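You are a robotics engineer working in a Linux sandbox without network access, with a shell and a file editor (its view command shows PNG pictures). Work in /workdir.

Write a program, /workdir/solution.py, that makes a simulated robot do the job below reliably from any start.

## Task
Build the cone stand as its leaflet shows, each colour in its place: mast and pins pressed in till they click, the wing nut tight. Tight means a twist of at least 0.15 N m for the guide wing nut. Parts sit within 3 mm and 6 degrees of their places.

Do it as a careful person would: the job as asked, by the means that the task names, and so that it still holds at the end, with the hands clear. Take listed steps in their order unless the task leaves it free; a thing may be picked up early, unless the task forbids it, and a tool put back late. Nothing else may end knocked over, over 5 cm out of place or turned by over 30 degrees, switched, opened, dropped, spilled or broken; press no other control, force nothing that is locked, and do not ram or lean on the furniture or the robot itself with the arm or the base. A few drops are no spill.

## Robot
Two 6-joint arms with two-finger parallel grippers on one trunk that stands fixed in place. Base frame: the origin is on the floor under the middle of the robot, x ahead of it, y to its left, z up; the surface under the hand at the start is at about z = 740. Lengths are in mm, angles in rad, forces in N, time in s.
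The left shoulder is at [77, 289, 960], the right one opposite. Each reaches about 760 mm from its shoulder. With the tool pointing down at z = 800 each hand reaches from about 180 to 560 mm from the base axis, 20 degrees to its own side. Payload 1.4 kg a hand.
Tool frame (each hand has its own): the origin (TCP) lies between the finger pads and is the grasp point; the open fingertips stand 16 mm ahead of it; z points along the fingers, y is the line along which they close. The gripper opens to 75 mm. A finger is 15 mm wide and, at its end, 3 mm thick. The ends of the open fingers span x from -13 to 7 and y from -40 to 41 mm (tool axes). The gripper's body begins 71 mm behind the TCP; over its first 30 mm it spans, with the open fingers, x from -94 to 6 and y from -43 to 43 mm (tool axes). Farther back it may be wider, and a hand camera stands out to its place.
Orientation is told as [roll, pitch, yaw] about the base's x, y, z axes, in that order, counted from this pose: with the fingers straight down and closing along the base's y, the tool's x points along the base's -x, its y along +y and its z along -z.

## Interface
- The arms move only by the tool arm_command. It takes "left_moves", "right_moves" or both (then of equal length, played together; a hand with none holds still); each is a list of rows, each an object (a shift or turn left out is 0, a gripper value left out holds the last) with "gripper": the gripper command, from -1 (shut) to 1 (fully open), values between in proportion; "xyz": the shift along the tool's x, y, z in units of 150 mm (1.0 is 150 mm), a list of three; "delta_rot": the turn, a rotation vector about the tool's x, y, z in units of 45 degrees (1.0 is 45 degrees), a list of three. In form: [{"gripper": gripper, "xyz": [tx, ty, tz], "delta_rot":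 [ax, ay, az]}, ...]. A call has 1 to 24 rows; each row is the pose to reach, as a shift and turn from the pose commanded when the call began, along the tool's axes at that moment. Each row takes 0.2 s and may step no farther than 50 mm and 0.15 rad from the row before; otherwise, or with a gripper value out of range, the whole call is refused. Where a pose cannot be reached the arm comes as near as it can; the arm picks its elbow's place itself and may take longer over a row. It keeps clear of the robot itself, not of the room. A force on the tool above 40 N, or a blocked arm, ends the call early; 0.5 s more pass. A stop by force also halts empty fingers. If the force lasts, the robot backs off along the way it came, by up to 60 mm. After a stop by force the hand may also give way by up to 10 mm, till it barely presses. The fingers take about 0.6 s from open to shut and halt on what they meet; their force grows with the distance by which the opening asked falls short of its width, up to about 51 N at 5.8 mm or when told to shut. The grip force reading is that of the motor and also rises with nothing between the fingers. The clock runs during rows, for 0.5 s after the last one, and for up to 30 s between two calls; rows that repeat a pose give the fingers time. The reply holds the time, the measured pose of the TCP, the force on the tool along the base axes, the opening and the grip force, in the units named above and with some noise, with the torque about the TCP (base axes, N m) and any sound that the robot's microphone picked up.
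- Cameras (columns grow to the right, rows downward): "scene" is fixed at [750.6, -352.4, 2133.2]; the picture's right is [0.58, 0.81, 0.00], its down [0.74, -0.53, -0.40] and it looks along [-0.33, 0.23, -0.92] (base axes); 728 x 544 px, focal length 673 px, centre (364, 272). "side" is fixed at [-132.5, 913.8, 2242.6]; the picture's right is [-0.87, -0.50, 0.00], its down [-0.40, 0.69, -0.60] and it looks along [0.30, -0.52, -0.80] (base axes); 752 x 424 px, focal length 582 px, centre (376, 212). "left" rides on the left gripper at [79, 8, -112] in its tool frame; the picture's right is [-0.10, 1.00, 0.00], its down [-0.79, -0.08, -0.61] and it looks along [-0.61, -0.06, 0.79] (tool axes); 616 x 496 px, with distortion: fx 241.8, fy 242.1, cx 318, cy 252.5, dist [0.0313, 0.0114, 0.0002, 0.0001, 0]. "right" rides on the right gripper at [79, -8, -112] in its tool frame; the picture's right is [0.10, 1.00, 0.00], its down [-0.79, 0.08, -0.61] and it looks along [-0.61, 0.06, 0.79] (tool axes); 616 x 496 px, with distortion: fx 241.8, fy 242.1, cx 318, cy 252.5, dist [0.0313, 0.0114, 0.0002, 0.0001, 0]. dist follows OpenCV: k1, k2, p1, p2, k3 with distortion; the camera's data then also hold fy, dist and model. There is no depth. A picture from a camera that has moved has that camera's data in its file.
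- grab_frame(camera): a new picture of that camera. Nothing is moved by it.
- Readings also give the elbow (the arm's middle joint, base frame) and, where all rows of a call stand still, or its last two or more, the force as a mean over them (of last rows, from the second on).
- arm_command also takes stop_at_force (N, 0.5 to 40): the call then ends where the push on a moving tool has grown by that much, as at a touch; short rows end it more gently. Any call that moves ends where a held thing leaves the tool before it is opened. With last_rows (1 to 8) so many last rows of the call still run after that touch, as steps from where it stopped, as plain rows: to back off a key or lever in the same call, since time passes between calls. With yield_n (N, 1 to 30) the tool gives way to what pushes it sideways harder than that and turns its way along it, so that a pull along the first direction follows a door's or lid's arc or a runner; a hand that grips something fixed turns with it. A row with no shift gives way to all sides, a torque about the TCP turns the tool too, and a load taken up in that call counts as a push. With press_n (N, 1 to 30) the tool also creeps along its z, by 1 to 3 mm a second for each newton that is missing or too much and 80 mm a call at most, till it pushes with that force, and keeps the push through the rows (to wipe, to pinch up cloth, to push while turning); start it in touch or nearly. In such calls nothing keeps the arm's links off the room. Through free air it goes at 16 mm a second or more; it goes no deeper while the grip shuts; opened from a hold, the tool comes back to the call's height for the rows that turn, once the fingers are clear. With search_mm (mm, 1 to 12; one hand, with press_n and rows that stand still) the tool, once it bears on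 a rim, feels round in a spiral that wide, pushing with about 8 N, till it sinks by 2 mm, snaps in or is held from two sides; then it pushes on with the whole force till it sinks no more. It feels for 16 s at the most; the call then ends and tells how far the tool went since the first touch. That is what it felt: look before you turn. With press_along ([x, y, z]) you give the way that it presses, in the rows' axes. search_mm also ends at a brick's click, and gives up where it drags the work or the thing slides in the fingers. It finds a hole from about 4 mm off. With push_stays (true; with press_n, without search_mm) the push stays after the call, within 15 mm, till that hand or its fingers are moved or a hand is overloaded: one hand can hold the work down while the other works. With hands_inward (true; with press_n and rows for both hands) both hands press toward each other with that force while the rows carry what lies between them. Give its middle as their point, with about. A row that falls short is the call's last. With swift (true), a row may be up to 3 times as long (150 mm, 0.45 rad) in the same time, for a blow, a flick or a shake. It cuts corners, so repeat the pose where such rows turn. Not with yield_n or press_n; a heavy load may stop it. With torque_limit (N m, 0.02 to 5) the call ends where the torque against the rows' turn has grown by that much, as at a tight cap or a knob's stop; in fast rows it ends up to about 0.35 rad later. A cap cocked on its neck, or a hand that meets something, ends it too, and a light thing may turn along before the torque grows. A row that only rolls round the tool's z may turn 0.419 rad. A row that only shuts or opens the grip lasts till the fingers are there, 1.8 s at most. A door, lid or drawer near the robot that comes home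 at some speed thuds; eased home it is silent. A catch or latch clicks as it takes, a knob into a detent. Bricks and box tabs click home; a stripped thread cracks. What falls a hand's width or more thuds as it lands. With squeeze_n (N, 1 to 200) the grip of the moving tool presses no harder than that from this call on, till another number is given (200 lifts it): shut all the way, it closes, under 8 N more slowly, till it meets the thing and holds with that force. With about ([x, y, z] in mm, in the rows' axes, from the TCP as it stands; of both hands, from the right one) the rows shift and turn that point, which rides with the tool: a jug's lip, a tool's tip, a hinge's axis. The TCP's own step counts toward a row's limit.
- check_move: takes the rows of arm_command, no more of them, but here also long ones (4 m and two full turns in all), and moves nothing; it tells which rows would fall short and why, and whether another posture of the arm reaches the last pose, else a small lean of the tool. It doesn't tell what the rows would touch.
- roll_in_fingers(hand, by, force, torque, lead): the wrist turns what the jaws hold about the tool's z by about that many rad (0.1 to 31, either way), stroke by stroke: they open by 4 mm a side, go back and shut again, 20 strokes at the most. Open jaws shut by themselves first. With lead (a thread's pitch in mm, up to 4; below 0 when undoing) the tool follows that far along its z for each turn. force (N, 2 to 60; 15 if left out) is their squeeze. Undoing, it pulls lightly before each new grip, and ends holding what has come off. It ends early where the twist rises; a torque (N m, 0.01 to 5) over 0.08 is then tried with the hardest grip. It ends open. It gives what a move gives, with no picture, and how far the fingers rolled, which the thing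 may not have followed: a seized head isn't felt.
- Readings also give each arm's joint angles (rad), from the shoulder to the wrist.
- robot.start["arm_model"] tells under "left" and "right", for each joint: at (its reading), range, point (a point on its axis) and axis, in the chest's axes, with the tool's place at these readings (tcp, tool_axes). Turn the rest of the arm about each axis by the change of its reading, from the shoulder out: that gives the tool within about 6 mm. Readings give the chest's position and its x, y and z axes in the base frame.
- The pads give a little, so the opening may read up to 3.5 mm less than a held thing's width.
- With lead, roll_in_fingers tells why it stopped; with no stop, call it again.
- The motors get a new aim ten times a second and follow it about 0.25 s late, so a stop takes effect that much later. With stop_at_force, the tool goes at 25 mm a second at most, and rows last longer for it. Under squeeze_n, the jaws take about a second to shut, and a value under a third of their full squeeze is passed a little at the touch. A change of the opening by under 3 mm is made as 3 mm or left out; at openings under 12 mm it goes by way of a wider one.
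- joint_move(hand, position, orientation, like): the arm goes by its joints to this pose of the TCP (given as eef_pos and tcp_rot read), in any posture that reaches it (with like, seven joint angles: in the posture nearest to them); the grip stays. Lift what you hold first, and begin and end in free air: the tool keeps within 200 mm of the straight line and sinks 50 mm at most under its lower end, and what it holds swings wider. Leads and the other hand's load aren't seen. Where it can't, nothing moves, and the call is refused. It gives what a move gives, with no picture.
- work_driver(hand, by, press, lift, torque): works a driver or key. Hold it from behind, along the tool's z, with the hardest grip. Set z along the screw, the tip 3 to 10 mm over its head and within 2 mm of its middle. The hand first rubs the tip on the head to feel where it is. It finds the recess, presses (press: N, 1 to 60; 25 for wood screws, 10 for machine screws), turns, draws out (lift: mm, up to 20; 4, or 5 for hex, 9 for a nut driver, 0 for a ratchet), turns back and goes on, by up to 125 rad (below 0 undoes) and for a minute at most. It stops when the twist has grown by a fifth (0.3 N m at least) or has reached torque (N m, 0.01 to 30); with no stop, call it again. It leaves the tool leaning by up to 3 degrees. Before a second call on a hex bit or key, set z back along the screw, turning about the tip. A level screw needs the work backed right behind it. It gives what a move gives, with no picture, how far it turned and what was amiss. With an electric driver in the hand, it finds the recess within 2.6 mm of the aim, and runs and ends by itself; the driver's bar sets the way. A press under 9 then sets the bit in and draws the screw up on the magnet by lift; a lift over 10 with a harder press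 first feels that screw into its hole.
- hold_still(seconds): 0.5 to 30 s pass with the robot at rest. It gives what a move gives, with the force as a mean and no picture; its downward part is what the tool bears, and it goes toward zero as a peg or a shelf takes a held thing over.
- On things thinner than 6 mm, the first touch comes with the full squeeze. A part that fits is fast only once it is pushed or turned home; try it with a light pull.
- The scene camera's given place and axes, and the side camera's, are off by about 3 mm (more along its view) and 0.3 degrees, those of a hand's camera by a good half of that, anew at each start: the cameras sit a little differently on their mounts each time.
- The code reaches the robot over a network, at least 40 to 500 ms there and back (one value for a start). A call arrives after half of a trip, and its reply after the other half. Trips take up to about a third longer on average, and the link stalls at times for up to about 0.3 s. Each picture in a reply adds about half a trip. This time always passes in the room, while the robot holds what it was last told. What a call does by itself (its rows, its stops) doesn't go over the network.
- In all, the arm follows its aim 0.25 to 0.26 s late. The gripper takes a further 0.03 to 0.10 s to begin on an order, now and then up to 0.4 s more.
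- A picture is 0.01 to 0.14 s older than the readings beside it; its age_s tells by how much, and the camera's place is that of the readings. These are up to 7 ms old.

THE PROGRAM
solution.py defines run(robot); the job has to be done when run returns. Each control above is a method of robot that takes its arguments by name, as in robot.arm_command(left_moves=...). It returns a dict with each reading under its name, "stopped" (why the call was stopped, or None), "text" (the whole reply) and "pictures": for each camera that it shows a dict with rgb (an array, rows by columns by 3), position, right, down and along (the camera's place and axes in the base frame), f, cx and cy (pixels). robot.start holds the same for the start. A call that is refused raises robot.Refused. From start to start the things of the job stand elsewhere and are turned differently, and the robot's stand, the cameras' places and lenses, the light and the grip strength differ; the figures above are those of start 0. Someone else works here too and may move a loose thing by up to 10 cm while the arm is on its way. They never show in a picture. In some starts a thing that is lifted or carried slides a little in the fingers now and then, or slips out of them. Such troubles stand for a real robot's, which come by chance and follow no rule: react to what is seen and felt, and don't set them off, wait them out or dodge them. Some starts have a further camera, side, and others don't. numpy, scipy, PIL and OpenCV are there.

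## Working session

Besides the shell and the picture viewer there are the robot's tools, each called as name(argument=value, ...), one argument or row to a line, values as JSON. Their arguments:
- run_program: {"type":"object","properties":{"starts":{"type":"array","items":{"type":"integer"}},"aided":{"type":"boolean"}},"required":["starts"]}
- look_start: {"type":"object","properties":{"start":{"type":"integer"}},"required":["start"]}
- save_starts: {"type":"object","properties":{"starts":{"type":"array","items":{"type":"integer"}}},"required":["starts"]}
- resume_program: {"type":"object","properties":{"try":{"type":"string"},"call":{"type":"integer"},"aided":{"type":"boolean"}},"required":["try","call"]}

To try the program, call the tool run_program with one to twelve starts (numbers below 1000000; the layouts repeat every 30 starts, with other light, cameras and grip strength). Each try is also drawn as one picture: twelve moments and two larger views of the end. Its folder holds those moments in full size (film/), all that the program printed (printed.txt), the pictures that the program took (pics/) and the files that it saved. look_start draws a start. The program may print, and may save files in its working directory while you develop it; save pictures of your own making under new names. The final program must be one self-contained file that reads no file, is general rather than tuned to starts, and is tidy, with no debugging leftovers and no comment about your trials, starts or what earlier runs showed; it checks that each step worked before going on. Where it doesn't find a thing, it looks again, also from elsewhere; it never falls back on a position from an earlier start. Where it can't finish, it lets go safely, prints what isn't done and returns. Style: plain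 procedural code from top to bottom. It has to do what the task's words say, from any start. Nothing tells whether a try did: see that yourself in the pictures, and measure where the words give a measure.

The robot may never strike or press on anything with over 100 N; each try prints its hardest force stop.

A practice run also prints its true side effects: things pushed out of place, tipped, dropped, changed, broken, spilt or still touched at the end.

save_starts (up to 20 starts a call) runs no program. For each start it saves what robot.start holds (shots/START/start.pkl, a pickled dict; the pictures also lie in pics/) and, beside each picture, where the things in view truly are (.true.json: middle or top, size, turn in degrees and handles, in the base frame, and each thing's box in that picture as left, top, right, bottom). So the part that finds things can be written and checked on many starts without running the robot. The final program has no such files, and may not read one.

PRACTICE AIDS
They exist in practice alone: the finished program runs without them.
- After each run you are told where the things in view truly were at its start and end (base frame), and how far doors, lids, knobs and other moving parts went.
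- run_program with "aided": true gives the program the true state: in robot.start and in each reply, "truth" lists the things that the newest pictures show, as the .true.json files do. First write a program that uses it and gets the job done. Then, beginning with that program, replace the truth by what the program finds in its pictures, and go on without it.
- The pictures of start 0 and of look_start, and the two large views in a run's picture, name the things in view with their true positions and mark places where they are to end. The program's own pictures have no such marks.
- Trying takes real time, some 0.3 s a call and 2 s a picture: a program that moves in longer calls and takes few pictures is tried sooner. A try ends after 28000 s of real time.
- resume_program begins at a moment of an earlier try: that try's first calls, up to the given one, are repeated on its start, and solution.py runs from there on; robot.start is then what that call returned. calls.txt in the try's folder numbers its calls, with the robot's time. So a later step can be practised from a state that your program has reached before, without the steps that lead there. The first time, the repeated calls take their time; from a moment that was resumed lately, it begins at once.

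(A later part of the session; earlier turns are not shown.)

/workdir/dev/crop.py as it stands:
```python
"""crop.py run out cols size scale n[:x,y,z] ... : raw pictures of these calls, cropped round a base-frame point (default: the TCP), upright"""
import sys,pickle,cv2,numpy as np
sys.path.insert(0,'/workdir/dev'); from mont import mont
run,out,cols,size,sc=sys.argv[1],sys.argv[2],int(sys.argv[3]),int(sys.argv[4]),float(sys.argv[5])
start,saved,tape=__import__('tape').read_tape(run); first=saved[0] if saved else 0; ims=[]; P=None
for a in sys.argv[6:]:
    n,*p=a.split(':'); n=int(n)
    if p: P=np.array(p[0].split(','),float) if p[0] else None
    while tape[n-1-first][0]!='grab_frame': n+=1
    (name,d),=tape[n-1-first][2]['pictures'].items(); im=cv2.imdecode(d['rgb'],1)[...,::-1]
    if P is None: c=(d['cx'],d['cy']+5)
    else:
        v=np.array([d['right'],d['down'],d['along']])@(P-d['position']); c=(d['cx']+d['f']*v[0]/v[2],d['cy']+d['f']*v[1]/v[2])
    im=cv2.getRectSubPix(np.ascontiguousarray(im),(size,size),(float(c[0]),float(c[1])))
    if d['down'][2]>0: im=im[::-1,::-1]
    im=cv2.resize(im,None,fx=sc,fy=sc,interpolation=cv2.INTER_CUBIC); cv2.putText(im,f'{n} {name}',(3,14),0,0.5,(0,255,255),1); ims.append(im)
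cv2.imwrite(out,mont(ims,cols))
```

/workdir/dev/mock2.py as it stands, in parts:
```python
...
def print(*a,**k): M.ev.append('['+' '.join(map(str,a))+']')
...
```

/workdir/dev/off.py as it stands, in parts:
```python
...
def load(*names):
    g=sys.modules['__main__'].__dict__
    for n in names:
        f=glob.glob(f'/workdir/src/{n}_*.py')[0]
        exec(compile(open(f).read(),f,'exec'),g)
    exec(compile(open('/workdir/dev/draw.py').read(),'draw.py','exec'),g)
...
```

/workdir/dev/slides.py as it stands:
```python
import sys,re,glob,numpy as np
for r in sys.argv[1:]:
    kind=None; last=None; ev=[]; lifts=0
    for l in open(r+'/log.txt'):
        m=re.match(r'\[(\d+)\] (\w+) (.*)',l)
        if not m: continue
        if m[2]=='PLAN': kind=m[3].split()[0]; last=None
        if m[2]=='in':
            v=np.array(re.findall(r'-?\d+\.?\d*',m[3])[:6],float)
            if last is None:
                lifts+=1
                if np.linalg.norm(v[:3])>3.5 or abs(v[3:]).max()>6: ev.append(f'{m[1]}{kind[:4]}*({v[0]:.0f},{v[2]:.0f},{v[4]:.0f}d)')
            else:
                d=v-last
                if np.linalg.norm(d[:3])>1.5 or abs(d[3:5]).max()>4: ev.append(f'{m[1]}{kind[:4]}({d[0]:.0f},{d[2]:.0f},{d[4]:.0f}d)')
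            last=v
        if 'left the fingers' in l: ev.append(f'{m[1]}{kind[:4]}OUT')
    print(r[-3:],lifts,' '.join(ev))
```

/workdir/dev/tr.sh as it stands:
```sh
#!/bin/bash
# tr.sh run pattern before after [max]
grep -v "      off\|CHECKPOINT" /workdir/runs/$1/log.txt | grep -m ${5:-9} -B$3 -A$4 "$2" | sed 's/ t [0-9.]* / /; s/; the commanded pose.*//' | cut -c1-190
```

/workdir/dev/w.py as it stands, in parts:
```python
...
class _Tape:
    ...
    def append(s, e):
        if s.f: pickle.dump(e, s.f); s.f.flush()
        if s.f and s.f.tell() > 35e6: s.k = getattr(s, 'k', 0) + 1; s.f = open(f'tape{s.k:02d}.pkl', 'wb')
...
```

View /tmp/s.png

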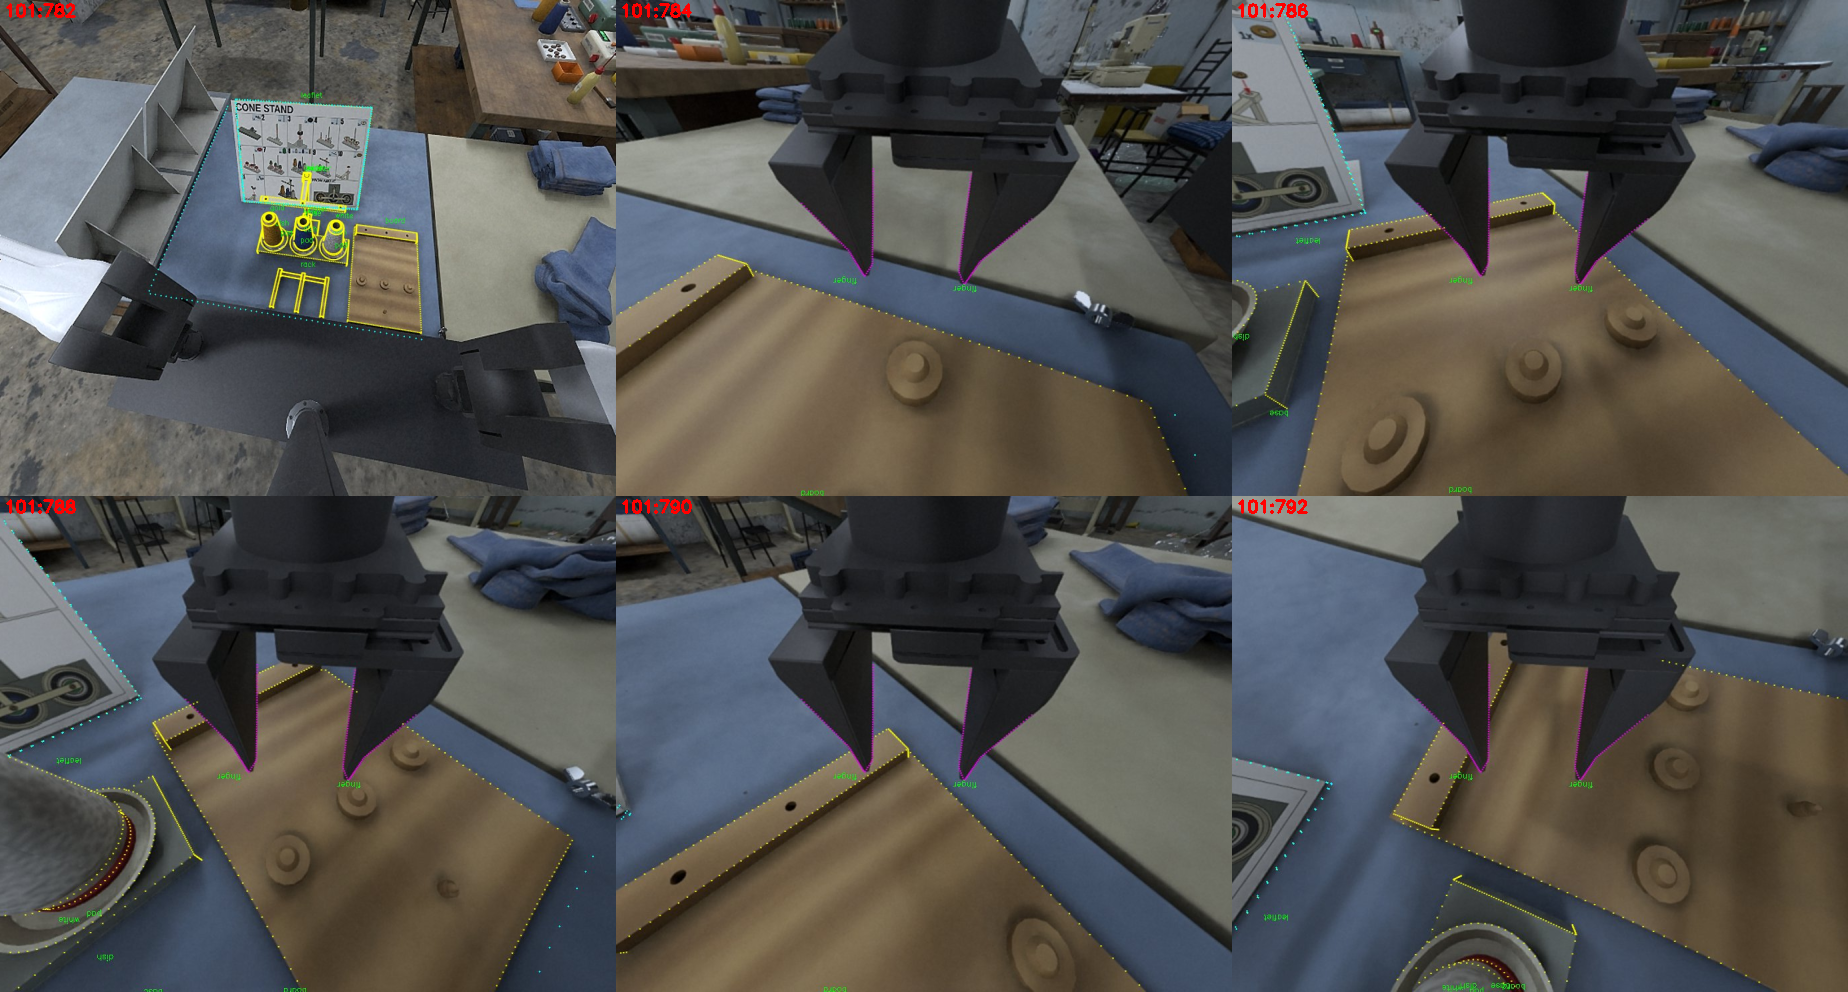

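```bash
cd /workdir; cat dev/cam.py | head -40; cat > /tmp/r30.py <<'E'
import sys,json,cv2,numpy as np
ims=[]
for s in range(30):
    d=json.load(open(f'/workdir/shots/{s}/pics/000_scene.json')); im=cv2.imread(f'/workdir/shots/{s}/pics/000_scene.png')
    if s==0: print(d.keys())
    x,y=np.meshgrid(np.arange(800,120,-2.),np.arange(200,-660,-2.),indexing='ij')
    P=np.stack([x,y,0*x+745],-1)-d['position']
    v=P@np.array([d['right'],d['down'],d['along']]).T
    r=cv2.remap(im,(d['cx']+d['f']*v[...,0]/v[...,2]).astype('f'),(d['cy']+d['f']*v[...,1]/v[...,2]).astype('f'),cv2.INTER_CUBIC)
    cv2.putText(r,str(s),(4,20),0,0.7,(0,0,255),2); ims.append(r)
for k in range(2):
    cv2.imwrite(f'/tmp/r{k}.png',np.vstack([np.hstack(ims[15*k+5*i:15*k+5*i+5]) for i in range(3)]))
E
python3 /tmp/r30.py; python3 dev/crop.py /workdir/runs/039_start101 /tmp/c.png 4 80 5 784:190,-520,747 788 792 782
```

```text
import numpy as np,cv2
from kin import *
def camT(p): return frame(np.array([p['right'],p['down'],p['along']]).T,p['position'])
def proj(p,T,X):
    Y=(X-T[:3,3])@T[:3,:3];x=Y[...,0]/Y[...,2];y=Y[...,1]/Y[...,2];r=x*x+y*y
    k=p.get('dist',np.zeros(5));g=1+k[0]*r+k[1]*r*r
    return np.stack([p['f']*(x*g+2*k[2]*x*y+k[3]*(r+2*x*x))+p['cx'],p.get('fy',p['f'])*(y*g+k[2]*(r+2*y*y)+2*k[3]*x*y)+p['cy']],-1)
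def rect(p,T,o,a,b,ar,br,s,grid=10,gam=0.6):
    A,B=np.meshgrid(np.arange(ar[0],ar[1],1/s),np.arange(br[0],br[1],1/s))
    uv=proj(p,T,o+A[...,None]*a+B[...,None]*b).astype(np.float32)
    im=cv2.remap(p['rgb'][:,:,::-1].copy(),uv[...,0],uv[...,1],cv2.INTER_CUBIC)
    im=(255*(im/255.)**gam).astype(np.uint8);ov=im.copy()
    if grid:
        for v in range(int(np.ceil(ar[0]/grid))*grid,int(ar[1]),grid):
            x=int(round((v-ar[0])*s));cv2.line(ov,(x,0),(x,9999),(0,0,255) if v%(5*grid)==0 else (255,255,0),1)
            if v%(2*grid)==0: cv2.putText(im,str(v),(x+1,10),0,0.35,(0,0,255));cv2.putText(ov,str(v),(x+1,10),0,0.35,(0,0,255))
        for v in range(int(np.ceil(br[0]/grid))*grid,int(br[1]),grid):
            y=int(round((v-br[0])*s));cv2.line(ov,(0,y),(9999,y),(0,0,255) if v%(5*grid)==0 else (255,255,0),1)
            if v%(2*grid)==0: cv2.putText(im,str(v),(0,y-1),0,0.35,(0,0,255));cv2.putText(ov,str(v),(0,y-1),0,0.35,(0,0,255))
    return cv2.addWeighted(im,0.75,ov,0.25,0)
dict_keys(['position', 'right', 'down', 'along', 'f', 'cx', 'cy', 'age_s'])
```

View /tmp/r0.png

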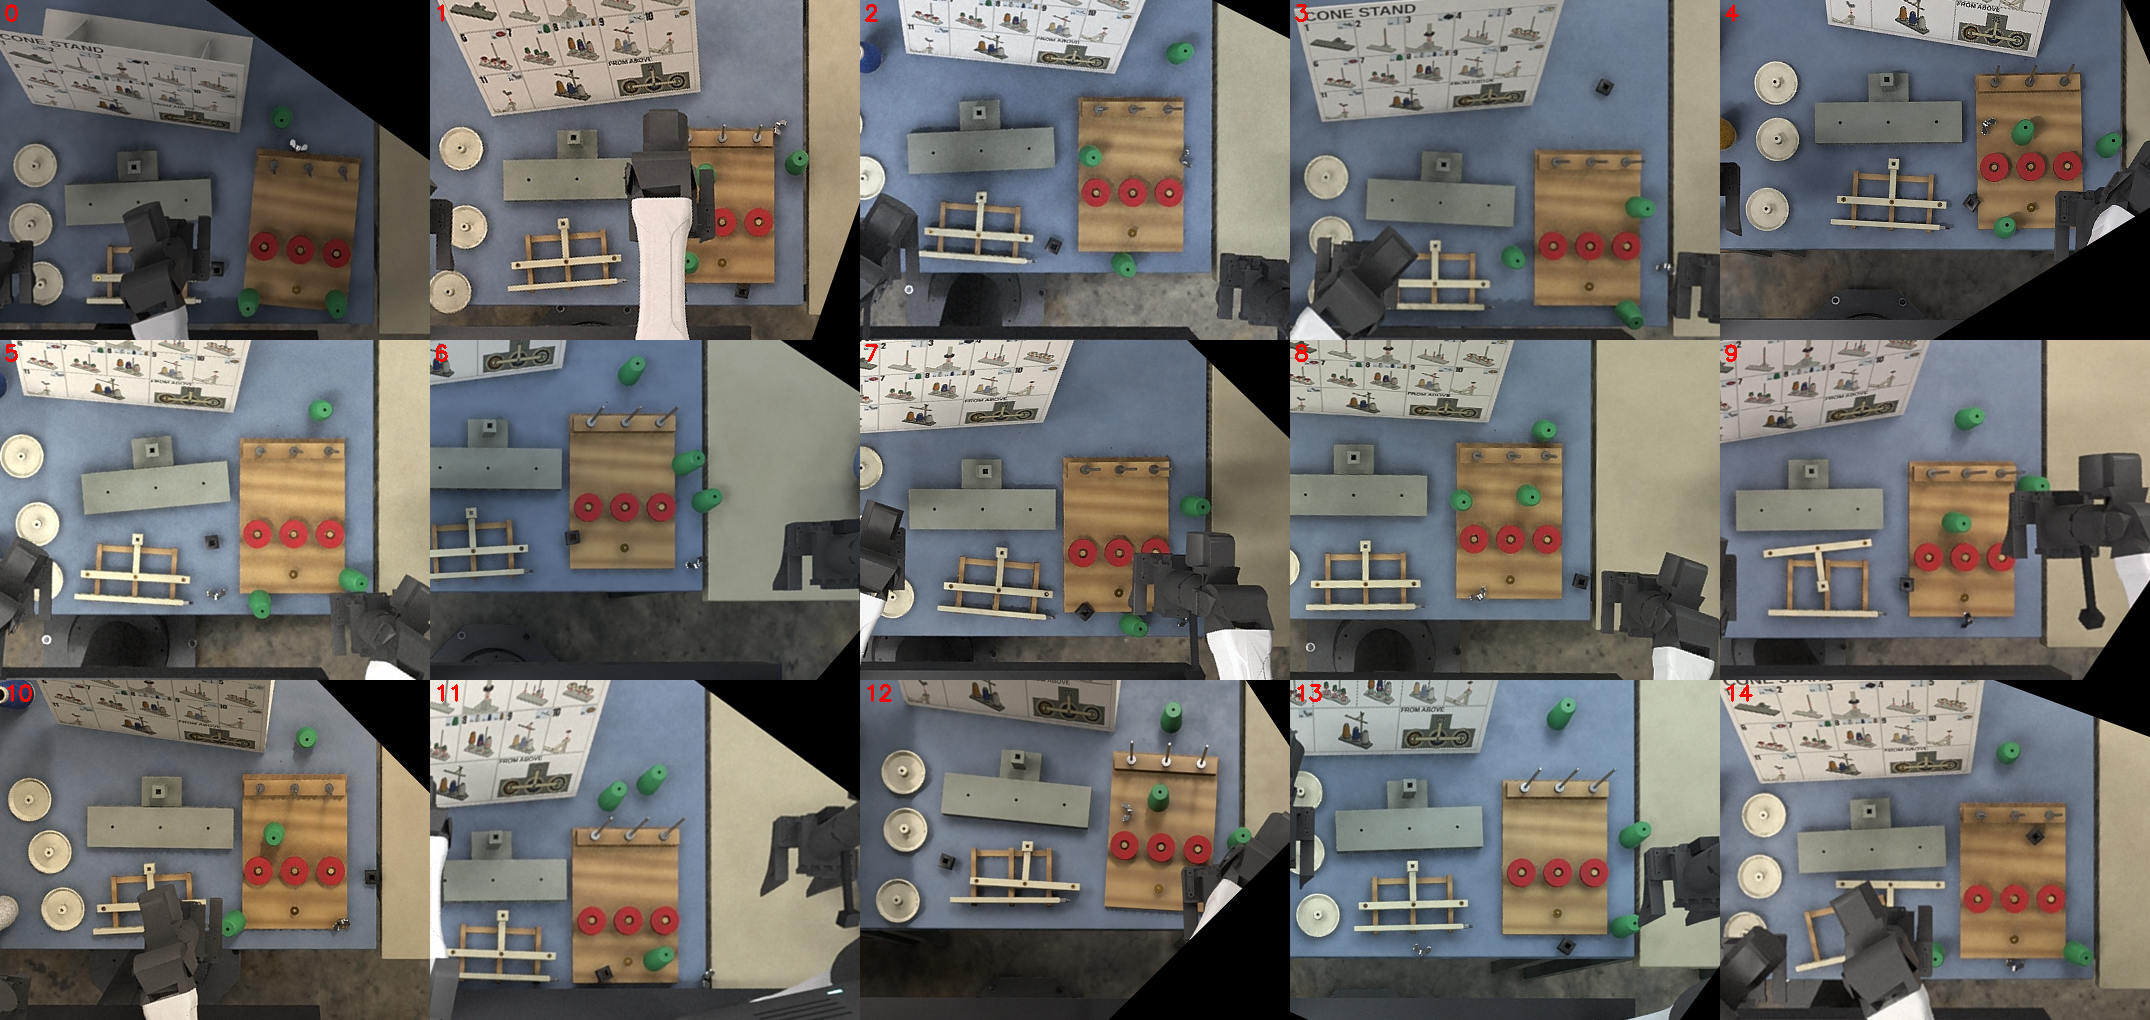

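View /tmp/r1.png

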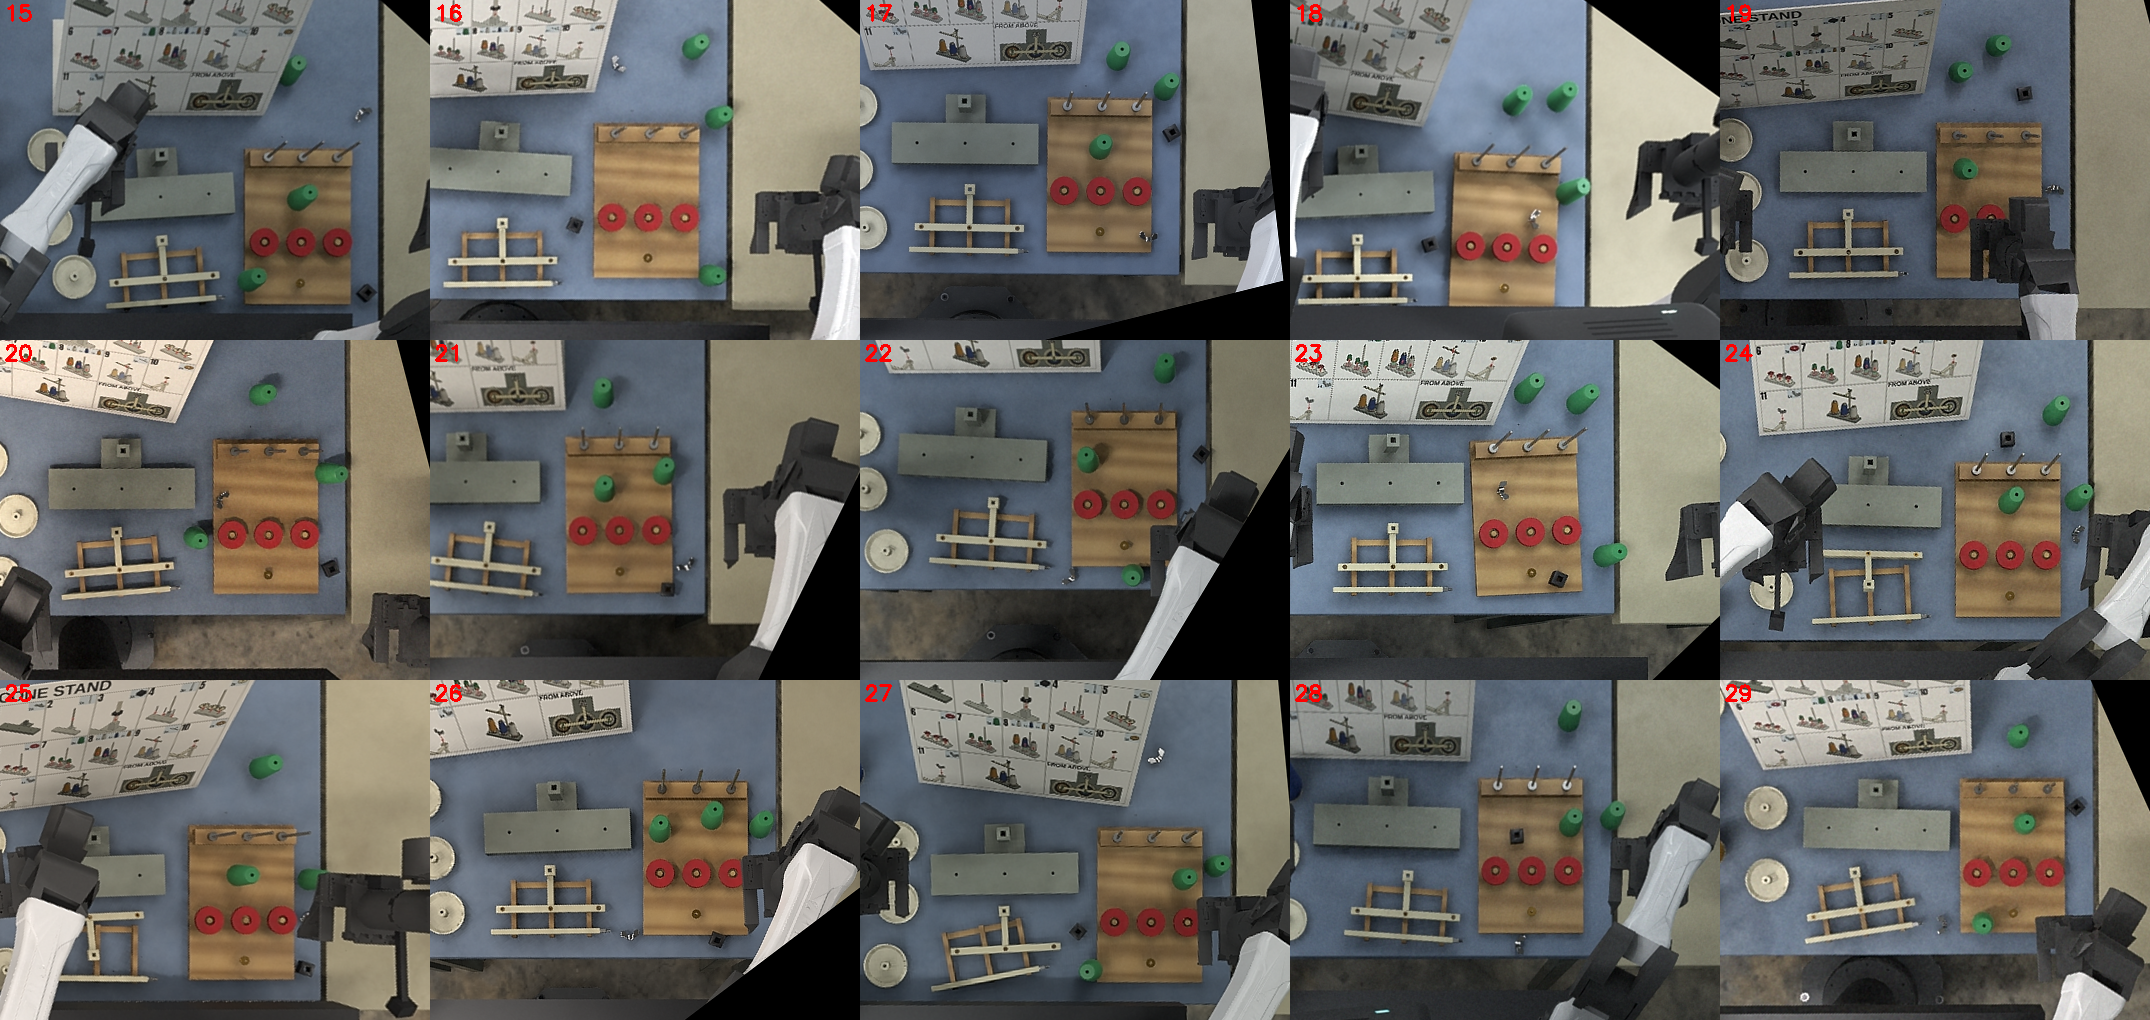

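```bash
cd /workdir; grep -h "TROUBLE" runs/03[3-9]_*/log.txt | sed 's/^\[[0-9]*\] //' | sort | uniq -c | sort -rn | head -40; grep -H "left the fingers" runs/0*/log.txt | cut -c1-120; ls -d runs/03[3-9]* | wc -l; python3 dev/slides.py runs/039_* | cut -c1-200 | head -40
```

```text
     14 TROUBLE no way to take the guide to its place
     13 TROUBLE no collar is to be seen
     11 TROUBLE no nut is to be seen
     10 TROUBLE no washer is to be seen
      8 TROUBLE no way to take the nut to its place
      8 TROUBLE no way to take the dish to its place
      7 TROUBLE the blue cone stands off the middle
      7 TROUBLE no white is to be seen
      7 TROUBLE no way to take the gold to its place
      7 TROUBLE no way to take the collar to its place
      6 TROUBLE a move of the right arm was refused (row 1 steps farther than a row can; nothing moved)
      5 TROUBLE the mast is not where it was
      5 TROUBLE no free way for the right arm
      3 TROUBLE the washer has left the fingers
      3 TROUBLE the right arm is held up
      3 TROUBLE the pad was missed by the fingers
      3 TROUBLE the pad has not come to rest in its place
      3 TROUBLE the nut was missed by the fingers
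      3 TROUBLE no mast is to be seen
      2 TROUBLE the pad does not go into its place
      2 TROUBLE the mast was missed by the fingers
      2 TROUBLE the mast does not click
      2 TROUBLE the guide is not where it was
      2 TROUBLE no way to take the mast to its place
      1 TROUBLE the white is not where it was
      1 TROUBLE the white has left the fingers
      1 TROUBLE the white cone stands off the middle
      1 TROUBLE the washer was missed by the fingers
      1 TROUBLE the washer has not come to rest in its place
      1 TROUBLE the washer has caught on its way down
      1 TROUBLE the washer does not go into its place
      1 TROUBLE the right arm cannot reach
      1 TROUBLE the pin is not where it was
      1 TROUBLE the pin does not click
      1 TROUBLE the nut has left the fingers
      1 TROUBLE the mast has left the fingers
      1 TROUBLE the holder is not where it was
      1 TROUBLE the guide does not go into its place
      1 TROUBLE the gold has left the fingers
      1 TROUBLE the dish is not where it was
runs/032_start36/log.txt:[539] TROUBLE the pad has left the fingers
runs/032_start39/log.txt:[549] TROUBLE the pad has left the fingers
runs/032_start39/log.txt:[715] TROUBLE the pad has left the fingers
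runs/032_start39/log.txt:[797] TROUBLE the pad has left the fingers
runs/034_start22/log.txt:[41] TROUBLE the mast has left the fingers
runs/036_start67/log.txt:[783] TROUBLE the nut has left the fingers
runs/036_start82/log.txt:[204] TROUBLE the collar has left the fingers
runs/039_start102/log.txt:[681] TROUBLE the blue has left the fingers
runs/039_start102/log.txt:[696] TROUBLE the white has left the fingers
runs/039_start106/log.txt:[678] TROUBLE the washer has left the fingers
runs/039_start106/log.txt:[700] TROUBLE the washer has left the fingers
runs/039_start106/log.txt:[752] TROUBLE the washer has left the fingers
runs/039_start111/log.txt:[555] TROUBLE the gold has left the fingers
39
101 21 73coll(1,4,3d) 85coll(3,1,-4d) 446pad(-2,-1,21d) 638whit(-1,5,3d) 641whit(2,-2,-2d)
102 18 84coll(0,2,-0d) 242dish(-2,-0,-0d) 346dish*(4,0,0d) 681blueOUT 696whitOUT
103 1 
105 23 199coll(2,2,-2d) 752blue*(6,-2,1d) 882guid(18,-14,-0d) 1020guid(-17,15,-0d) 1084nut*(-10,12,-2d) 1089nut(1,-1,0d) 1098nut(-5,-8,-1d)
106 21 79coll(1,3,1d) 94coll(2,-1,-2d) 156pin*(3,11,2d) 559blue*(4,4,-1d) 678washOUT 698wash*(5,0,1d) 700washOUT 752washOUT
109 23 376pad*(-4,0,-1d) 433pad*(20,6,1d) 435pad(8,8,0d) 491pad*(5,3,0d) 584hold*(-5,-2,-0d) 710whit(1,-2,-2d) 802nut*(2,4,-3d) 806nut(-6,4,6d)
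111 15 121coll(1,2,-3d) 145pin*(8,2,1d) 185pin*(4,1,1d) 450hold*(6,-0,1d) 555goldOUT
114 21 125coll(2,-1,-1d) 133coll(1,-2,-1d) 631whit*(4,1,1d) 787nut(-2,2,3d)
117 22 355pad*(-4,-1,-0d) 381pad*(4,4,-0d) 833nut*(-2,5,-0d)
119 7 128coll(1,1,-2d)
t94 2 
t99 23 86coll(2,2,-0d) 413pad*(13,5,1d) 415pad(7,6,6d) 418pad(0,0,9d) 422pad(5,-1,5d) 425pad(3,-8,-2d)
```

```bash
cd /workdir; dev/tr.sh 039_start102 "left the fingers" 9 3 | cut -c1-175; dev/tr.sh 039_start111 "left the fingers" 12 3 | cut -c1-175
```

```text
[676]   fit right blue:0.74/177
[676] moved [-0.1 -0.2 -0.7] [ 0.1 -0.3 -0.1] [0.55 0.46 0.25 0.27 0.3  1.23]
[677]     r 4  [536.4, -106.0, 881.9] F [-2.9, -1.6, -0.1] M [-0.04, 0.07, 0.07] w 71.1 0.2
[678]   fit right blue:0.73/165
[678] moved [-0.1 -0.2 -0.6] [ 0.  -0.5 -0. ] [0.43 0.35 0.18 0.22 0.26 1.23]
[679]     r 3  [549.4, -100.3, 876.8] F [-3.1, -2.1, -0.1] M [-0.03, 0.04, -0.01] w 71.1 0.0
[679] off [-0.6  0.7 -1.2] [-0.2  0.4  0. ]
[680]     r 1 {'squeeze_n': 20} [550.7, -100.0, 877.3] F [-1.1, -0.5, 1.3] M [-0.03, 0.04, -0.04] w 46.5 17.3
[681]     r 18  [550.7, -101.2, 928.8] F [-3.0, -1.0, -0.6] M [0.01, -0.02, -0.05] w 11.7 0.1 stopped in row 11 (right hand): the held thing left the tool
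[681] TROUBLE the blue has left the fingers
[682]     r 1  [550.6, -101.1, 928.9] F [-0.7, -0.7, 0.3] M [0.01, 0.0, 0.0] w 55.2 0.1
[683]     r 7  [523.3, -115.2, 953.5] F [4.1, 1.9, -0.6] M [0.04, -0.08, -0.07] w 55.2 0.2
[684]   home blue 0.59 gain 0.23 [-1.49  0.94  1.34 -0.27 -0.06  0.11]
--
[690] off [ 0.1 -0.1 -1.5] [-0.1 -0.   0.1]
[691]     r 1 {'squeeze_n': 20} [357.5, 267.4, 849.2] F [-0.7, -0.8, 0.4] M [0.03, 0.03, -0.02] w 47.1 17.6
[692]     r 4  [355.5, 262.3, 852.1] F [-0.2, -0.9, -4.9] M [0.04, -0.04, -0.05] w 47.1 17.2
[693]   fit right whit:0.65/158
[693] in hand [0.7 0.  0.8] [-0.1 -1.   0.1] [0.58 0.32 0.21 0.21 0.38 0.81]
[694]     r 4  [355.1, 260.3, 865.3] F [-1.8, -3.1, -3.0] M [0.09, -0.08, -0.03] w 47.1 17.6
[695]   fit right whit:0.65/158
[695] in hand [1.  0.  0.3] [-0.  -1.6  0.1] [0.53 0.27 0.19 0.18 0.36 0.82]
[696]     r 15  [328.3, 260.7, 969.0] F [-1.8, -3.8, -0.6] M [0.09, -0.03, 0.02] w 11.4 0.1 stopped in row 6 (right hand): the held thing left the tool
[696] TROUBLE the white has left the fingers
[697]   fit scene pad:0.52/6
[697] HUNT white
[698]     l 11  [112.1, 567.3, 1147.1] F [0.9, -0.7, 0.0] M [0.01, 0.01, -0.04] w 55.2 0.0
[548]   fit left gold:0.72/239
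[548] moved [-0.   0.  -0.1] [-0.1 -0.  -0. ] [0.29 0.33 0.16 0.14 0.12 2.46]
[549]     l 4  [389.6, 466.8, 844.1] F [-4.8, -3.1, 1.1] M [-0.03, 0.07, 0.12] w 70.9 0.0
[550]   fit left gold:0.71/179
[550] moved [-0.1  0.1 -0.1] [-0.1 -0.  -0. ] [0.27 0.29 0.14 0.13 0.11 2.45]
[551]     l 3  [397.7, 474.0, 835.7] F [-2.8, -1.8, 1.0] M [0.02, 0.04, 0.07] w 70.9 0.0
[551] off [ 1.3  0.4 -0.9] [-0.1  0.3  0. ]
[552]     l 1 {'squeeze_n': 20} [400.2, 475.2, 836.9] F [-3.0, -1.9, 0.4] M [-0.03, -0.03, 0.04] w 45.4 15.8
[553]     l 5  [396.9, 473.4, 847.6] F [0.7, -0.3, -4.9] M [0.04, -0.06, 0.0] w 45.4 16.4
[554]   fit left gold:0.73/156
[554] in hand [ 1.2 -0.  -0.7] [-0.1 -0.8  0.1] [0.57 0.32 0.2  0.21 0.37 0.81]
[555]     l 13  [506.0, 304.5, 947.4] F [1.8, 0.0, -0.3] M [0.0, 0.02, -0.02] w 18.4 0.1 stopped in row 8 (left hand): the held thing left the tool
[555] TROUBLE the gold has left the fingers
[556]   fit scene 
[556] HUNT gold
[557]     l 12  [371.1, 533.4, 1096.7] F [-0.5, -0.2, -3.8] M [0.05, -0.09, -0.03] w 0.0 40.7
```

```bash
cd /workdir; dev/tr.sh 039_start106 "left the fingers" 14 1 | cut -c1-175
```

```text
[668]     l 4  [277.5, -211.0, 780.5] F [-2.6, 5.1, 1.5] M [0.04, 0.0, -0.03] w 31.8 0.1
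[669]   fit left wash:0.76/32
[669] moved [ 0. -0.  0.] [ 0.  -0.1 -0. ] [0.19 0.29 0.2  0.46 0.41 0.71]
[670]     l 3  [280.8, -219.6, 770.5] F [-1.8, 5.8, 1.5] M [0.06, 0.02, -0.02] w 31.8 0.0
[671]     l 2  [281.0, -222.6, 768.6] F [-3.6, 8.5, 1.2] M [-0.04, -0.08, -0.02] w 31.8 0.1
[672]     l 2  [282.1, -222.7, 770.1] F [1.3, -1.6, -1.2] M [0.03, 0.02, 0.04] w 31.8 0.1
[673]     l 2  [283.2, -222.3, 770.4] F [0.3, 0.5, -1.5] M [-0.01, -0.02, 0.04] w 31.8 0.1
[674]     l 2  [284.1, -223.5, 774.7] F [0.7, -2.0, -2.6] M [-0.01, 0.04, -0.02] w 31.8 0.0
[674] off [-2.3 -0.2 -1.5] [ 0.  -0.2  0. ]
[675]     l 1 {'squeeze_n': 15} [284.3, -223.4, 774.6] F [-0.3, -0.7, 1.0] M [-0.03, 0.0, 0.01] w 16.0 12.7
[676]     l 4  [284.3, -221.8, 787.3] F [-1.1, 0.4, -2.7] M [-0.01, -0.06, 0.06] w 16.0 12.7
[677]   fit left wash:0.70/34
[677] in hand [1.6 0.  1.2] [ 0.  -0.1 -0. ] [0.55 0.29 0.4  0.78 0.72 0.86]
[678]     l 11  [442.4, -127.3, 945.7] F [-0.1, -0.6, 0.2] M [0.04, 0.04, 0.01] w 0.0 15.5 heard: thud stopped in row 10 (left hand): the held thing left the tool
[678] TROUBLE the washer has left the fingers
[679]   fit scene pad:0.36/9
--
[690] moved [-0.1 -0.1  0.9] [ 0.1  0.8 -0.3] [0.66 0.27 0.37 1.49 1.85 9.15]
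[691]     r 4  [462.1, -280.9, 777.1] F [-1.8, 0.5, 1.5] M [0.05, 0.0, 0.06] w 32.4 0.0
[692]   fit right wash:0.76/38
[692] moved [-0.2 -0.1  1.2] [ 0.3  1.3 -0.4] [0.59 0.25 0.27 1.26 1.61 9.15]
[693]     r 3  [469.8, -276.1, 767.9] F [-3.1, -0.7, 2.3] M [0.03, 0.03, 0.09] w 32.4 0.0
[694]     r 2  [472.7, -275.5, 767.7] F [-2.9, -0.4, 3.1] M [-0.01, 0.04, -0.01] w 32.4 0.0
[695]     r 2  [475.1, -274.7, 767.7] F [-1.7, -0.9, 1.2] M [0.01, 0.04, -0.01] w 32.4 0.0
[695] off [-2.2 -0.6  1.7] [ 0.  -0.6 -0.2]
[696]     r 1 {'squeeze_n': 15} [475.4, -273.2, 767.5] F [-1.2, 0.1, 1.4] M [0.0, 0.07, 0.06] w 15.7 15.6
[697]     r 4  [475.4, -273.7, 781.6] F [0.1, 0.8, -2.7] M [0.06, -0.06, 0.01] w 15.7 15.4
[698]   fit right blue:0.48/22 wash:0.75/39
[698] in hand [ 5.1 -0.1  0.3] [ 0.1  0.8 -0.2] [0.78 0.26 0.23 0.8  1.52 0.83]
[699]     r 12  [550.6, -51.7, 980.1] F [-5.6, -3.3, -1.5] M [0.0, -0.14, 0.04] w 15.6 15.8
[700]     r 12  [540.3, 23.4, 1040.6] F [0.2, 0.1, 0.4] M [-0.01, 0.03, 0.02] w 0.0 34.3 heard: thud stopped in row 3 (right hand): the held thing left the tool
[700] TROUBLE the washer has left the fingers
[701]   fit scene 
--
[742]   fit right rack:0.50/36 pin:0.55/16 wash:0.90/39
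[742] moved [0.1 0.1 1. ] [ 0.4 -0.5 -0.4] [0.2  0.66 0.31 1.98 1.45 9.16]
[743]     r 3  [550.2, -15.6, 759.0] F [-4.0, -1.3, 1.1] M [0.01, 0.04, 0.01] w 32.0 0.0
[744]     r 2  [552.4, -13.3, 760.1] F [5.7, 2.1, -1.0] M [-0.06, 0.01, 0.02] w 32.0 0.0
[745]     r 2  [549.5, -13.7, 760.4] F [7.6, 2.7, -2.1] M [-0.08, 0.0, 0.03] w 32.0 0.0
[746]     r 2  [552.1, -12.7, 764.9] F [-6.2, -2.9, 0.6] M [-0.05, 0.02, -0.04] w 32.0 0.1
[747]     r 2  [551.4, -13.2, 761.5] F [-5.8, -2.0, 1.3] M [-0.07, -0.01, -0.03] w 32.0 0.1
[748]     r 3  [552.1, -12.9, 759.5] F [-0.3, -0.3, 1.3] M [-0.02, 0.05, 0.01] w 32.0 0.0
[748] off [ 0.3 -1.4  1.1] [ 0.2 -0.1 -0.2]
[749]     r 1 {'squeeze_n': 15} [552.7, -13.1, 758.8] F [-7.4, -1.7, 0.9] M [0.02, -0.03, -0.04] w 16.1 12.0
[750]     r 4  [553.1, -13.7, 773.4] F [-1.0, -0.4, -1.5] M [0.03, -0.04, -0.01] w 16.1 11.9
[751]   fit right blue:0.54/36 wash:0.90/32
[751] in hand [2.2 0.  1.3] [ 0.1  0.2 -0.1] [0.83 0.3  0.28 0.81 1.85 0.86]
[752]     r 14  [552.1, -14.6, 948.6] F [-0.8, -0.2, 0.5] M [0.0, 0.01, 0.0] w 0.0 11.7 heard: thud stopped in row 14 (right hand): the held thing left the tool
[752] TROUBLE the washer has left the fingers
[753]   fit scene 
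```

```bash
cd /workdir; for r in runs/03[3-9]_*; do awk -v r=${r#runs/} '/STEP washer/{f=1} /STEP nut/{f=0} f&&/PLAN washer/{printf "%s %s %s %s | ", r,$4,$5,$6} f&&/squeeze_n/{printf "w %s %s ", $(NF-1),$NF} f&&/in hand/{s=$0; sub(/.*in hand /,"",s); sub(/\] \[[^\[]*$/,"]",s); printf "%s ", s} f&&/TROUBLE/{printf "TROUBLE\n"} END{print ""}' $r/log.txt; done | grep -v "^$\|^TROUBLE" | cut -c1-230
```

```text
033_start22 right 17 1.5 | w 16.0 11.7 [-1.3 -0.  -0.2] [-0.  -0.2  0.1] [-1.4  0.  -0.3] [-0.  -0.2  0. ] [-1.5  0.  -0.4] [ 0.  -0.2 -0.1] TROUBLE
[-1.6  0.  -0.4] [ 0.  -0.1 -0.1] [-1.4  0.  -0.3] [ 0.1 -0.2 -0.3] TROUBLE
033_start6 left 16 1.1 | w 16.5 13.1 [-0.5  0.  -0.9] [-0.1  0.2  0.2] [-0.5 -0.  -0.9] [-0.1 -0.   0.2] [-0.5 -0.  -0.9] [-0.1 -0.2  0.2] 
034_start6 left 17 1.1 | w 16.2 12.2 [-1.5 -0.  -1.2] [-0.  -0.2  0.1] [-1.9 -0.  -1.4] [-0.  -0.1  0.2] [-2.  -0.  -1.5] [-0.  -0.   0.1] 
034_start7 left 16 1.3 | w 16.2 11.4 [-1.6 -0.  -0.6] [-0.  -0.3  0. ] [-1.7 -0.  -0.6] [ 0.1  0.1 -0.1] [-1.7  0.  -0.7] [ 0.1  0.5 -0.3] 
035_start0 right 11 1.2 | w 17.4 9.2 [ 0.5  0.1 -0.8] [-0.   0.2 -0. ] [ 0.7  0.1 -0.7] [-0.1  0.1  0. ] [ 0.7  0.1 -0.7] [-0.2 -0.   0.1] 
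035_start2 right 17 1.4 | w 17.0 13.2 [-2.2  0.  -0.1] [-0.   0.2  0.1] [-2.4  0.  -0.2] [-0.1  0.2  0.1] [-2.3 -0.  -0.2] [-0.1  0.3  0.2] [-2.3 -0.  -0.2] [-0.1  0.3  0.2] 
035_start22 right 17 1.4 | w 16.0 12.0 [-2.9 -0.  -0.5] [-0.  -0.2  0.1] [-3.   0.  -0.5] [-0.  -0.1  0.1] [-3.   0.  -0.6] [-0.  -0.1  0. ] 
035_start3 right 11 1.2 | w 17.2 13.9 [-0.1 -0.  -0.3] [ 0.  -0.1  0. ] [ 0.1 -0.  -0.2] [-0.1 -0.2  0.1] [ 0.2 -0.1 -0.2] [-0.1 -0.2  0.2] 
035_start6 left 17 1.1 | w far: 1 [ 1.  -0.  -0.8] [-0.   0.1  0.2] [ 0.7 -0.  -1. ] [-0.1  0.2  0.2] [ 0.6 -0.  -1. ] [-0.1  0.4  0.3] 
035_start7 left 16 1.2 | w 16.6 12.5 [-1.4  0.  -1.1] [-0.  -0.5  0. ] [-11.2   0.1  23.2] [-0.1  9.6  0. ] [-11.2   0.1  23.1] [-0.1  9.2  0.1] TROUBLE
035_start7 right 14 1.6 | w 22.6 9.2 TROUBLE
036_start62 right 16 1.3 | w 17.1 13.3 [-0.3 -0.  -0.9] [ 0.1 -0.2 -0.1] [-0.3 -0.  -0.9] [ 0.1 -0.1 -0.1] [-0.3 -0.  -0.9] [ 0.1 -0.1 -0.1] 
036_start67 left 16 1.3 | w 15.8 13.3 [ 1.2 -0.   0. ] [-0.  -0.1  0.1] [ 1.1  0.  -0. ] [-0.1 -0.1  0.1] [ 1.   0.  -0.1] [-0.1 -0.1  0.2] [ 1.   0.  -0.1] [-0.1 -0.1  0.2] 
036_start69 left 16 1.1 | w 16.1 12.3 [ 0.   0.  -0.8] [-0.1 -0.3  0.2] [ 0.1  0.  -0.7] [-0.1 -0.2  0.2] [ 0.1  0.  -0.7] [-0.1 -0.2  0.2] 
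039_start101 left 12 1.0 | w [0.154, 1.096] [-0.6 -0.   0.7] [ 0.  -0.2 -0. ] [-0.8 -0.1  0.6] [ 0.1 -0.4 -0.1] [-0.7  0.   0.6] [ 0.1 -0.5 -0.1] 
039_start105 right 11 1.1 | w 17.4 10.5 [-1.1  0.1  0.7] [-0.  -0.1 -0. ] [-1.   0.1  0.7] [-0.1 -0.2  0. ] [-1.   0.1  0.7] [-0.2 -0.3  0.1] 
039_start106 left 14 1.0 | w 16.0 12.7 [1.6 0.  1.2] [ 0.  -0.1 -0. ] TROUBLE
039_start106 right 16 1.7 | w 15.7 15.6 [ 5.1 -0.1  0.3] [ 0.1  0.8 -0.2] TROUBLE
039_start106 right 15 2.5 | w 16.1 12.0 [2.2 0.  1.3] [ 0.1  0.2 -0.1] TROUBLE
039_start109 left 17 1.2 | w 16.0 13.8 [-1.3  0.   0.6] [ 0.  -0.3 -0. ] [-1.3  0.   0.5] [ 0.  -0.2 -0. ] [-1.4  0.   0.5] [ 0.  -0.2 -0. ] 
039_start114 right 13 1.2 | w 16.1 11.6 [-2.2 -0.1  0.6] [-0.  -0.4  0.1] [-2.3 -0.1  0.5] [-0.  -0.3  0.1] [-2.3 -0.1  0.5] [-0.1 -0.2  0.2] 
039_start117 right 11 1.2 | w 17.1 12.7 [ 0.1  0.1 -1.1] [-0.1 -0.1  0. ] [ 0.2 -0.  -1.1] [-0.  -0.2  0. ] [ 0.2 -0.1 -1.1] [-0.  -0.3  0. ] [ 0.2 -0.1 -1.1] [-0.  -0.3  0. ] 
039_start99 left 16 1.1 | w 16.1 12.2 [-0.6  0.   0.2] [-0.1  0.1  0.2] [-0.7  0.   0.2] [-0.1  0.2  0.3] [-0.7 -0.   0.2] [-0.1  0.2  0.3] [-0.7 -0.   0.2] [-0.1  0.2  0.3] 
```

```bash
cd /workdir; sed -n '/^\[405\]/,/^\[432\]/p' runs/039_start99/log.txt | grep -v "      off\|CHECKPOINT" | sed 's/ t [0-9.]* / /' | cut -c1-165; python3 dev/crop.py /workdir/runs/039_start99 /tmp/c.png 5 220 1.7 408 413 415 418 425; python3 dev/crop.py /workdir/runs/039_start109 /tmp/c2.png 5 220 1.7 426 428 433 435 437; python3 -c "
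import cv2,numpy as np
cv2.imwrite('/tmp/c.png',np.vstack([cv2.imread('/tmp/c.png'),cv2.imread('/tmp/c2.png')]))"
```

```text
[405]     r 14  [339.6, -324.6, 799.5] F [0.5, -0.6, 2.1] M [0.04, 0.07, 0.05] w 67.2 0.0
[406]   fit right pad:0.88/125
[406] moved [ 0.1 -0.1 -0.1] [-0.  0.  0.] [0.28 0.26 0.19 0.34 0.29 0.71]
[407]     r 4  [346.9, -342.9, 782.3] F [-3.7, 0.8, 3.0] M [-0.03, 0.04, -0.06] w 67.2 0.0
[408]   fit right pad:0.89/125
[408] moved [ 0.  -0.2 -0.1] [-0.   0.1  0. ] [0.24 0.23 0.16 0.31 0.28 0.71]
[409]     r 3  [357.6, -349.8, 777.0] F [-0.5, 1.3, 1.3] M [-0.04, 0.11, -0.02] w 67.2 0.0
[410]     r 2  [357.9, -352.9, 776.2] F [-1.9, 0.2, 1.7] M [0.01, -0.05, -0.08] w 67.2 0.1
[410] off [-0.7 -0.2  0.3] [ 0.  -0.3  0.1]
[411]     r 1 {'squeeze_n': 30} [358.2, -353.2, 776.3] F [0.1, 1.6, 1.5] M [0.02, 0.06, -0.04] w 50.8 0.3 stopped in row 1 (right hand): the held thing left the tool
[412]     r 5  [358.3, -353.0, 790.5] F [-0.4, -0.9, -2.8] M [-0.03, -0.05, -0.01] w 50.4 0.0
[413]   load 0.81 [14.  0.  4.] [0. 0. 0.]
[413]   home pad 1.00 gain 0.12 [-1.82 -0.11  2.17  0.16  0.79  0.63]
[413]   fit right pad:0.77/114
[413] in hand [13.3 -0.7  5.4] [0.5 0.8 1.2] [1.7  0.23 0.39 0.51 1.12 1.08]
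[414]     r 4  [356.3, -353.3, 803.8] F [0.3, 0.0, -3.9] M [-0.02, -0.07, -0.03] w 50.4 0.0
[415]   load -0.09 [ 2.  0. -2.] [0. 0. 0.]
[415]   home pad 0.62 gain 0.77 [8.11 0.09 3.72 0.1  6.64 1.63]
[415]   fit right pad:0.55/112
[415] in hand [20.4 -0.6 11. ] [1.1 6.9 0.1] [1.75 0.25 0.33 0.49 1.08 1.31]
[416]     r 12  [404.5, -205.9, 897.4] F [-0.4, -0.9, -3.8] M [0.07, -0.09, -0.07] w 50.4 0.0
[417]     r 11  [450.6, -70.5, 906.2] F [-2.6, -2.0, 1.0] M [-0.05, 0.11, -0.02] w 50.4 0.1
[418]   load -0.53 [-8.   0.   7.6] [ 0. 87.  0.]
[418]   home pad -0.29 gain 0.19 [-2.9  -0.24  2.68  0.02  6.16  1.56]
[418]   fit right pad:0.68/108 pad:0.55/70
[418] in hand [20.7 -0.7 11.2] [ 1.1 15.5  3.5] [2.34 0.33 0.34 0.48 1.08 1.49]
[418] rel [-2.26 -0.84 82.12] [2.34 0.39 0.37 0.54 1.09 1.88]
[419]     r 7  [446.4, -71.4, 904.2] F [-0.1, -0.2, 2.6] M [-0.04, 0.11, -0.03] w 50.4 0.0
[420]     r 2  [446.3, -71.1, 903.1] F [-0.4, -1.2, 1.0] M [0.06, 0.04, -0.01] w 50.4 0.1
[421]     r 2  [446.0, -72.2, 899.7] F [-0.3, 1.1, 1.4] M [0.0, 0.02, -0.06] w 50.4 0.1
[422]   load -0.53 [-16.  -0.  -2.] [0. 0. 0.]
[422]   home pad -0.25 gain 0.25 [ 4.88 -0.27  1.39 -0.56  5.03  1.09]
[422]   fit right pad:0.59/53 pad:0.53/70
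[422] in hand [25.8 -0.6 10.5] [ 1.2 20.9  6.5] [2.38 0.39 0.47 0.44 1.18 1.66]
[422] rel [-3.68 -0.68 70.87] [2.38 0.42 0.49 0.48 1.19 2.02]
[423]     r 5  [444.2, -71.5, 900.2] F [0.6, -1.0, 3.1] M [-0.05, 0.13, -0.04] w 50.4 0.2
[424]     r 9  [442.8, -70.9, 839.8] F [-0.2, -0.1, 1.8] M [0.03, 0.06, 0.03] w 50.4 0.1
[425]   load -0.60 [-20.  -0.  10.] [0. 0. 0.]
[425]   home pad -0.24 gain 0.26 [ 4.34  0.25 -3.9   1.36 -2.35 -0.48]
[425]   fit right pad:0.50/53
[425] in hand [29.1  0.2  2.7] [ 2.2 18.6  4.8] [2.22 0.44 0.47 0.47 1.17 1.8 ]
[426]     r 4  [451.7, -68.8, 834.3] F [-1.0, -0.6, -1.1] M [0.01, -0.08, -0.06] w 50.4 0.0
[427]     r 2  [453.2, -67.4, 836.8] F [-1.1, 0.9, -3.2] M [-0.07, -0.08, -0.04] w 50.4 0.2
[428]     r 2  [453.1, -65.7, 838.7] F [-0.4, 0.3, -1.4] M [-0.07, 0.05, 0.0] w 50.4 0.0
[429]     r 2  [453.3, -66.1, 838.4] F [0.5, -0.2, -1.5] M [-0.03, -0.04, 0.09] w 50.4 0.1
[430]     r 3  [452.6, -65.0, 835.0] F [-2.1, -1.8, 2.4] M [-0.02, 0.05, -0.06] w 50.4 0.0
[430]    sink [-0.28  0.31  5.92]
[431]     r 4  [452.0, -65.4, 825.0] F [-2.1, -1.4, 3.3] M [-0.06, 0.04, -0.01] w 50.4 0.0
[431]    sink [-1.25 -0.11 -4.14]
[432]     r 3  [452.2, -65.9, 824.8] F [0.0, -0.1, -1.0] M [0.02, -0.03, -0.01] w 50.4 0.0
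```

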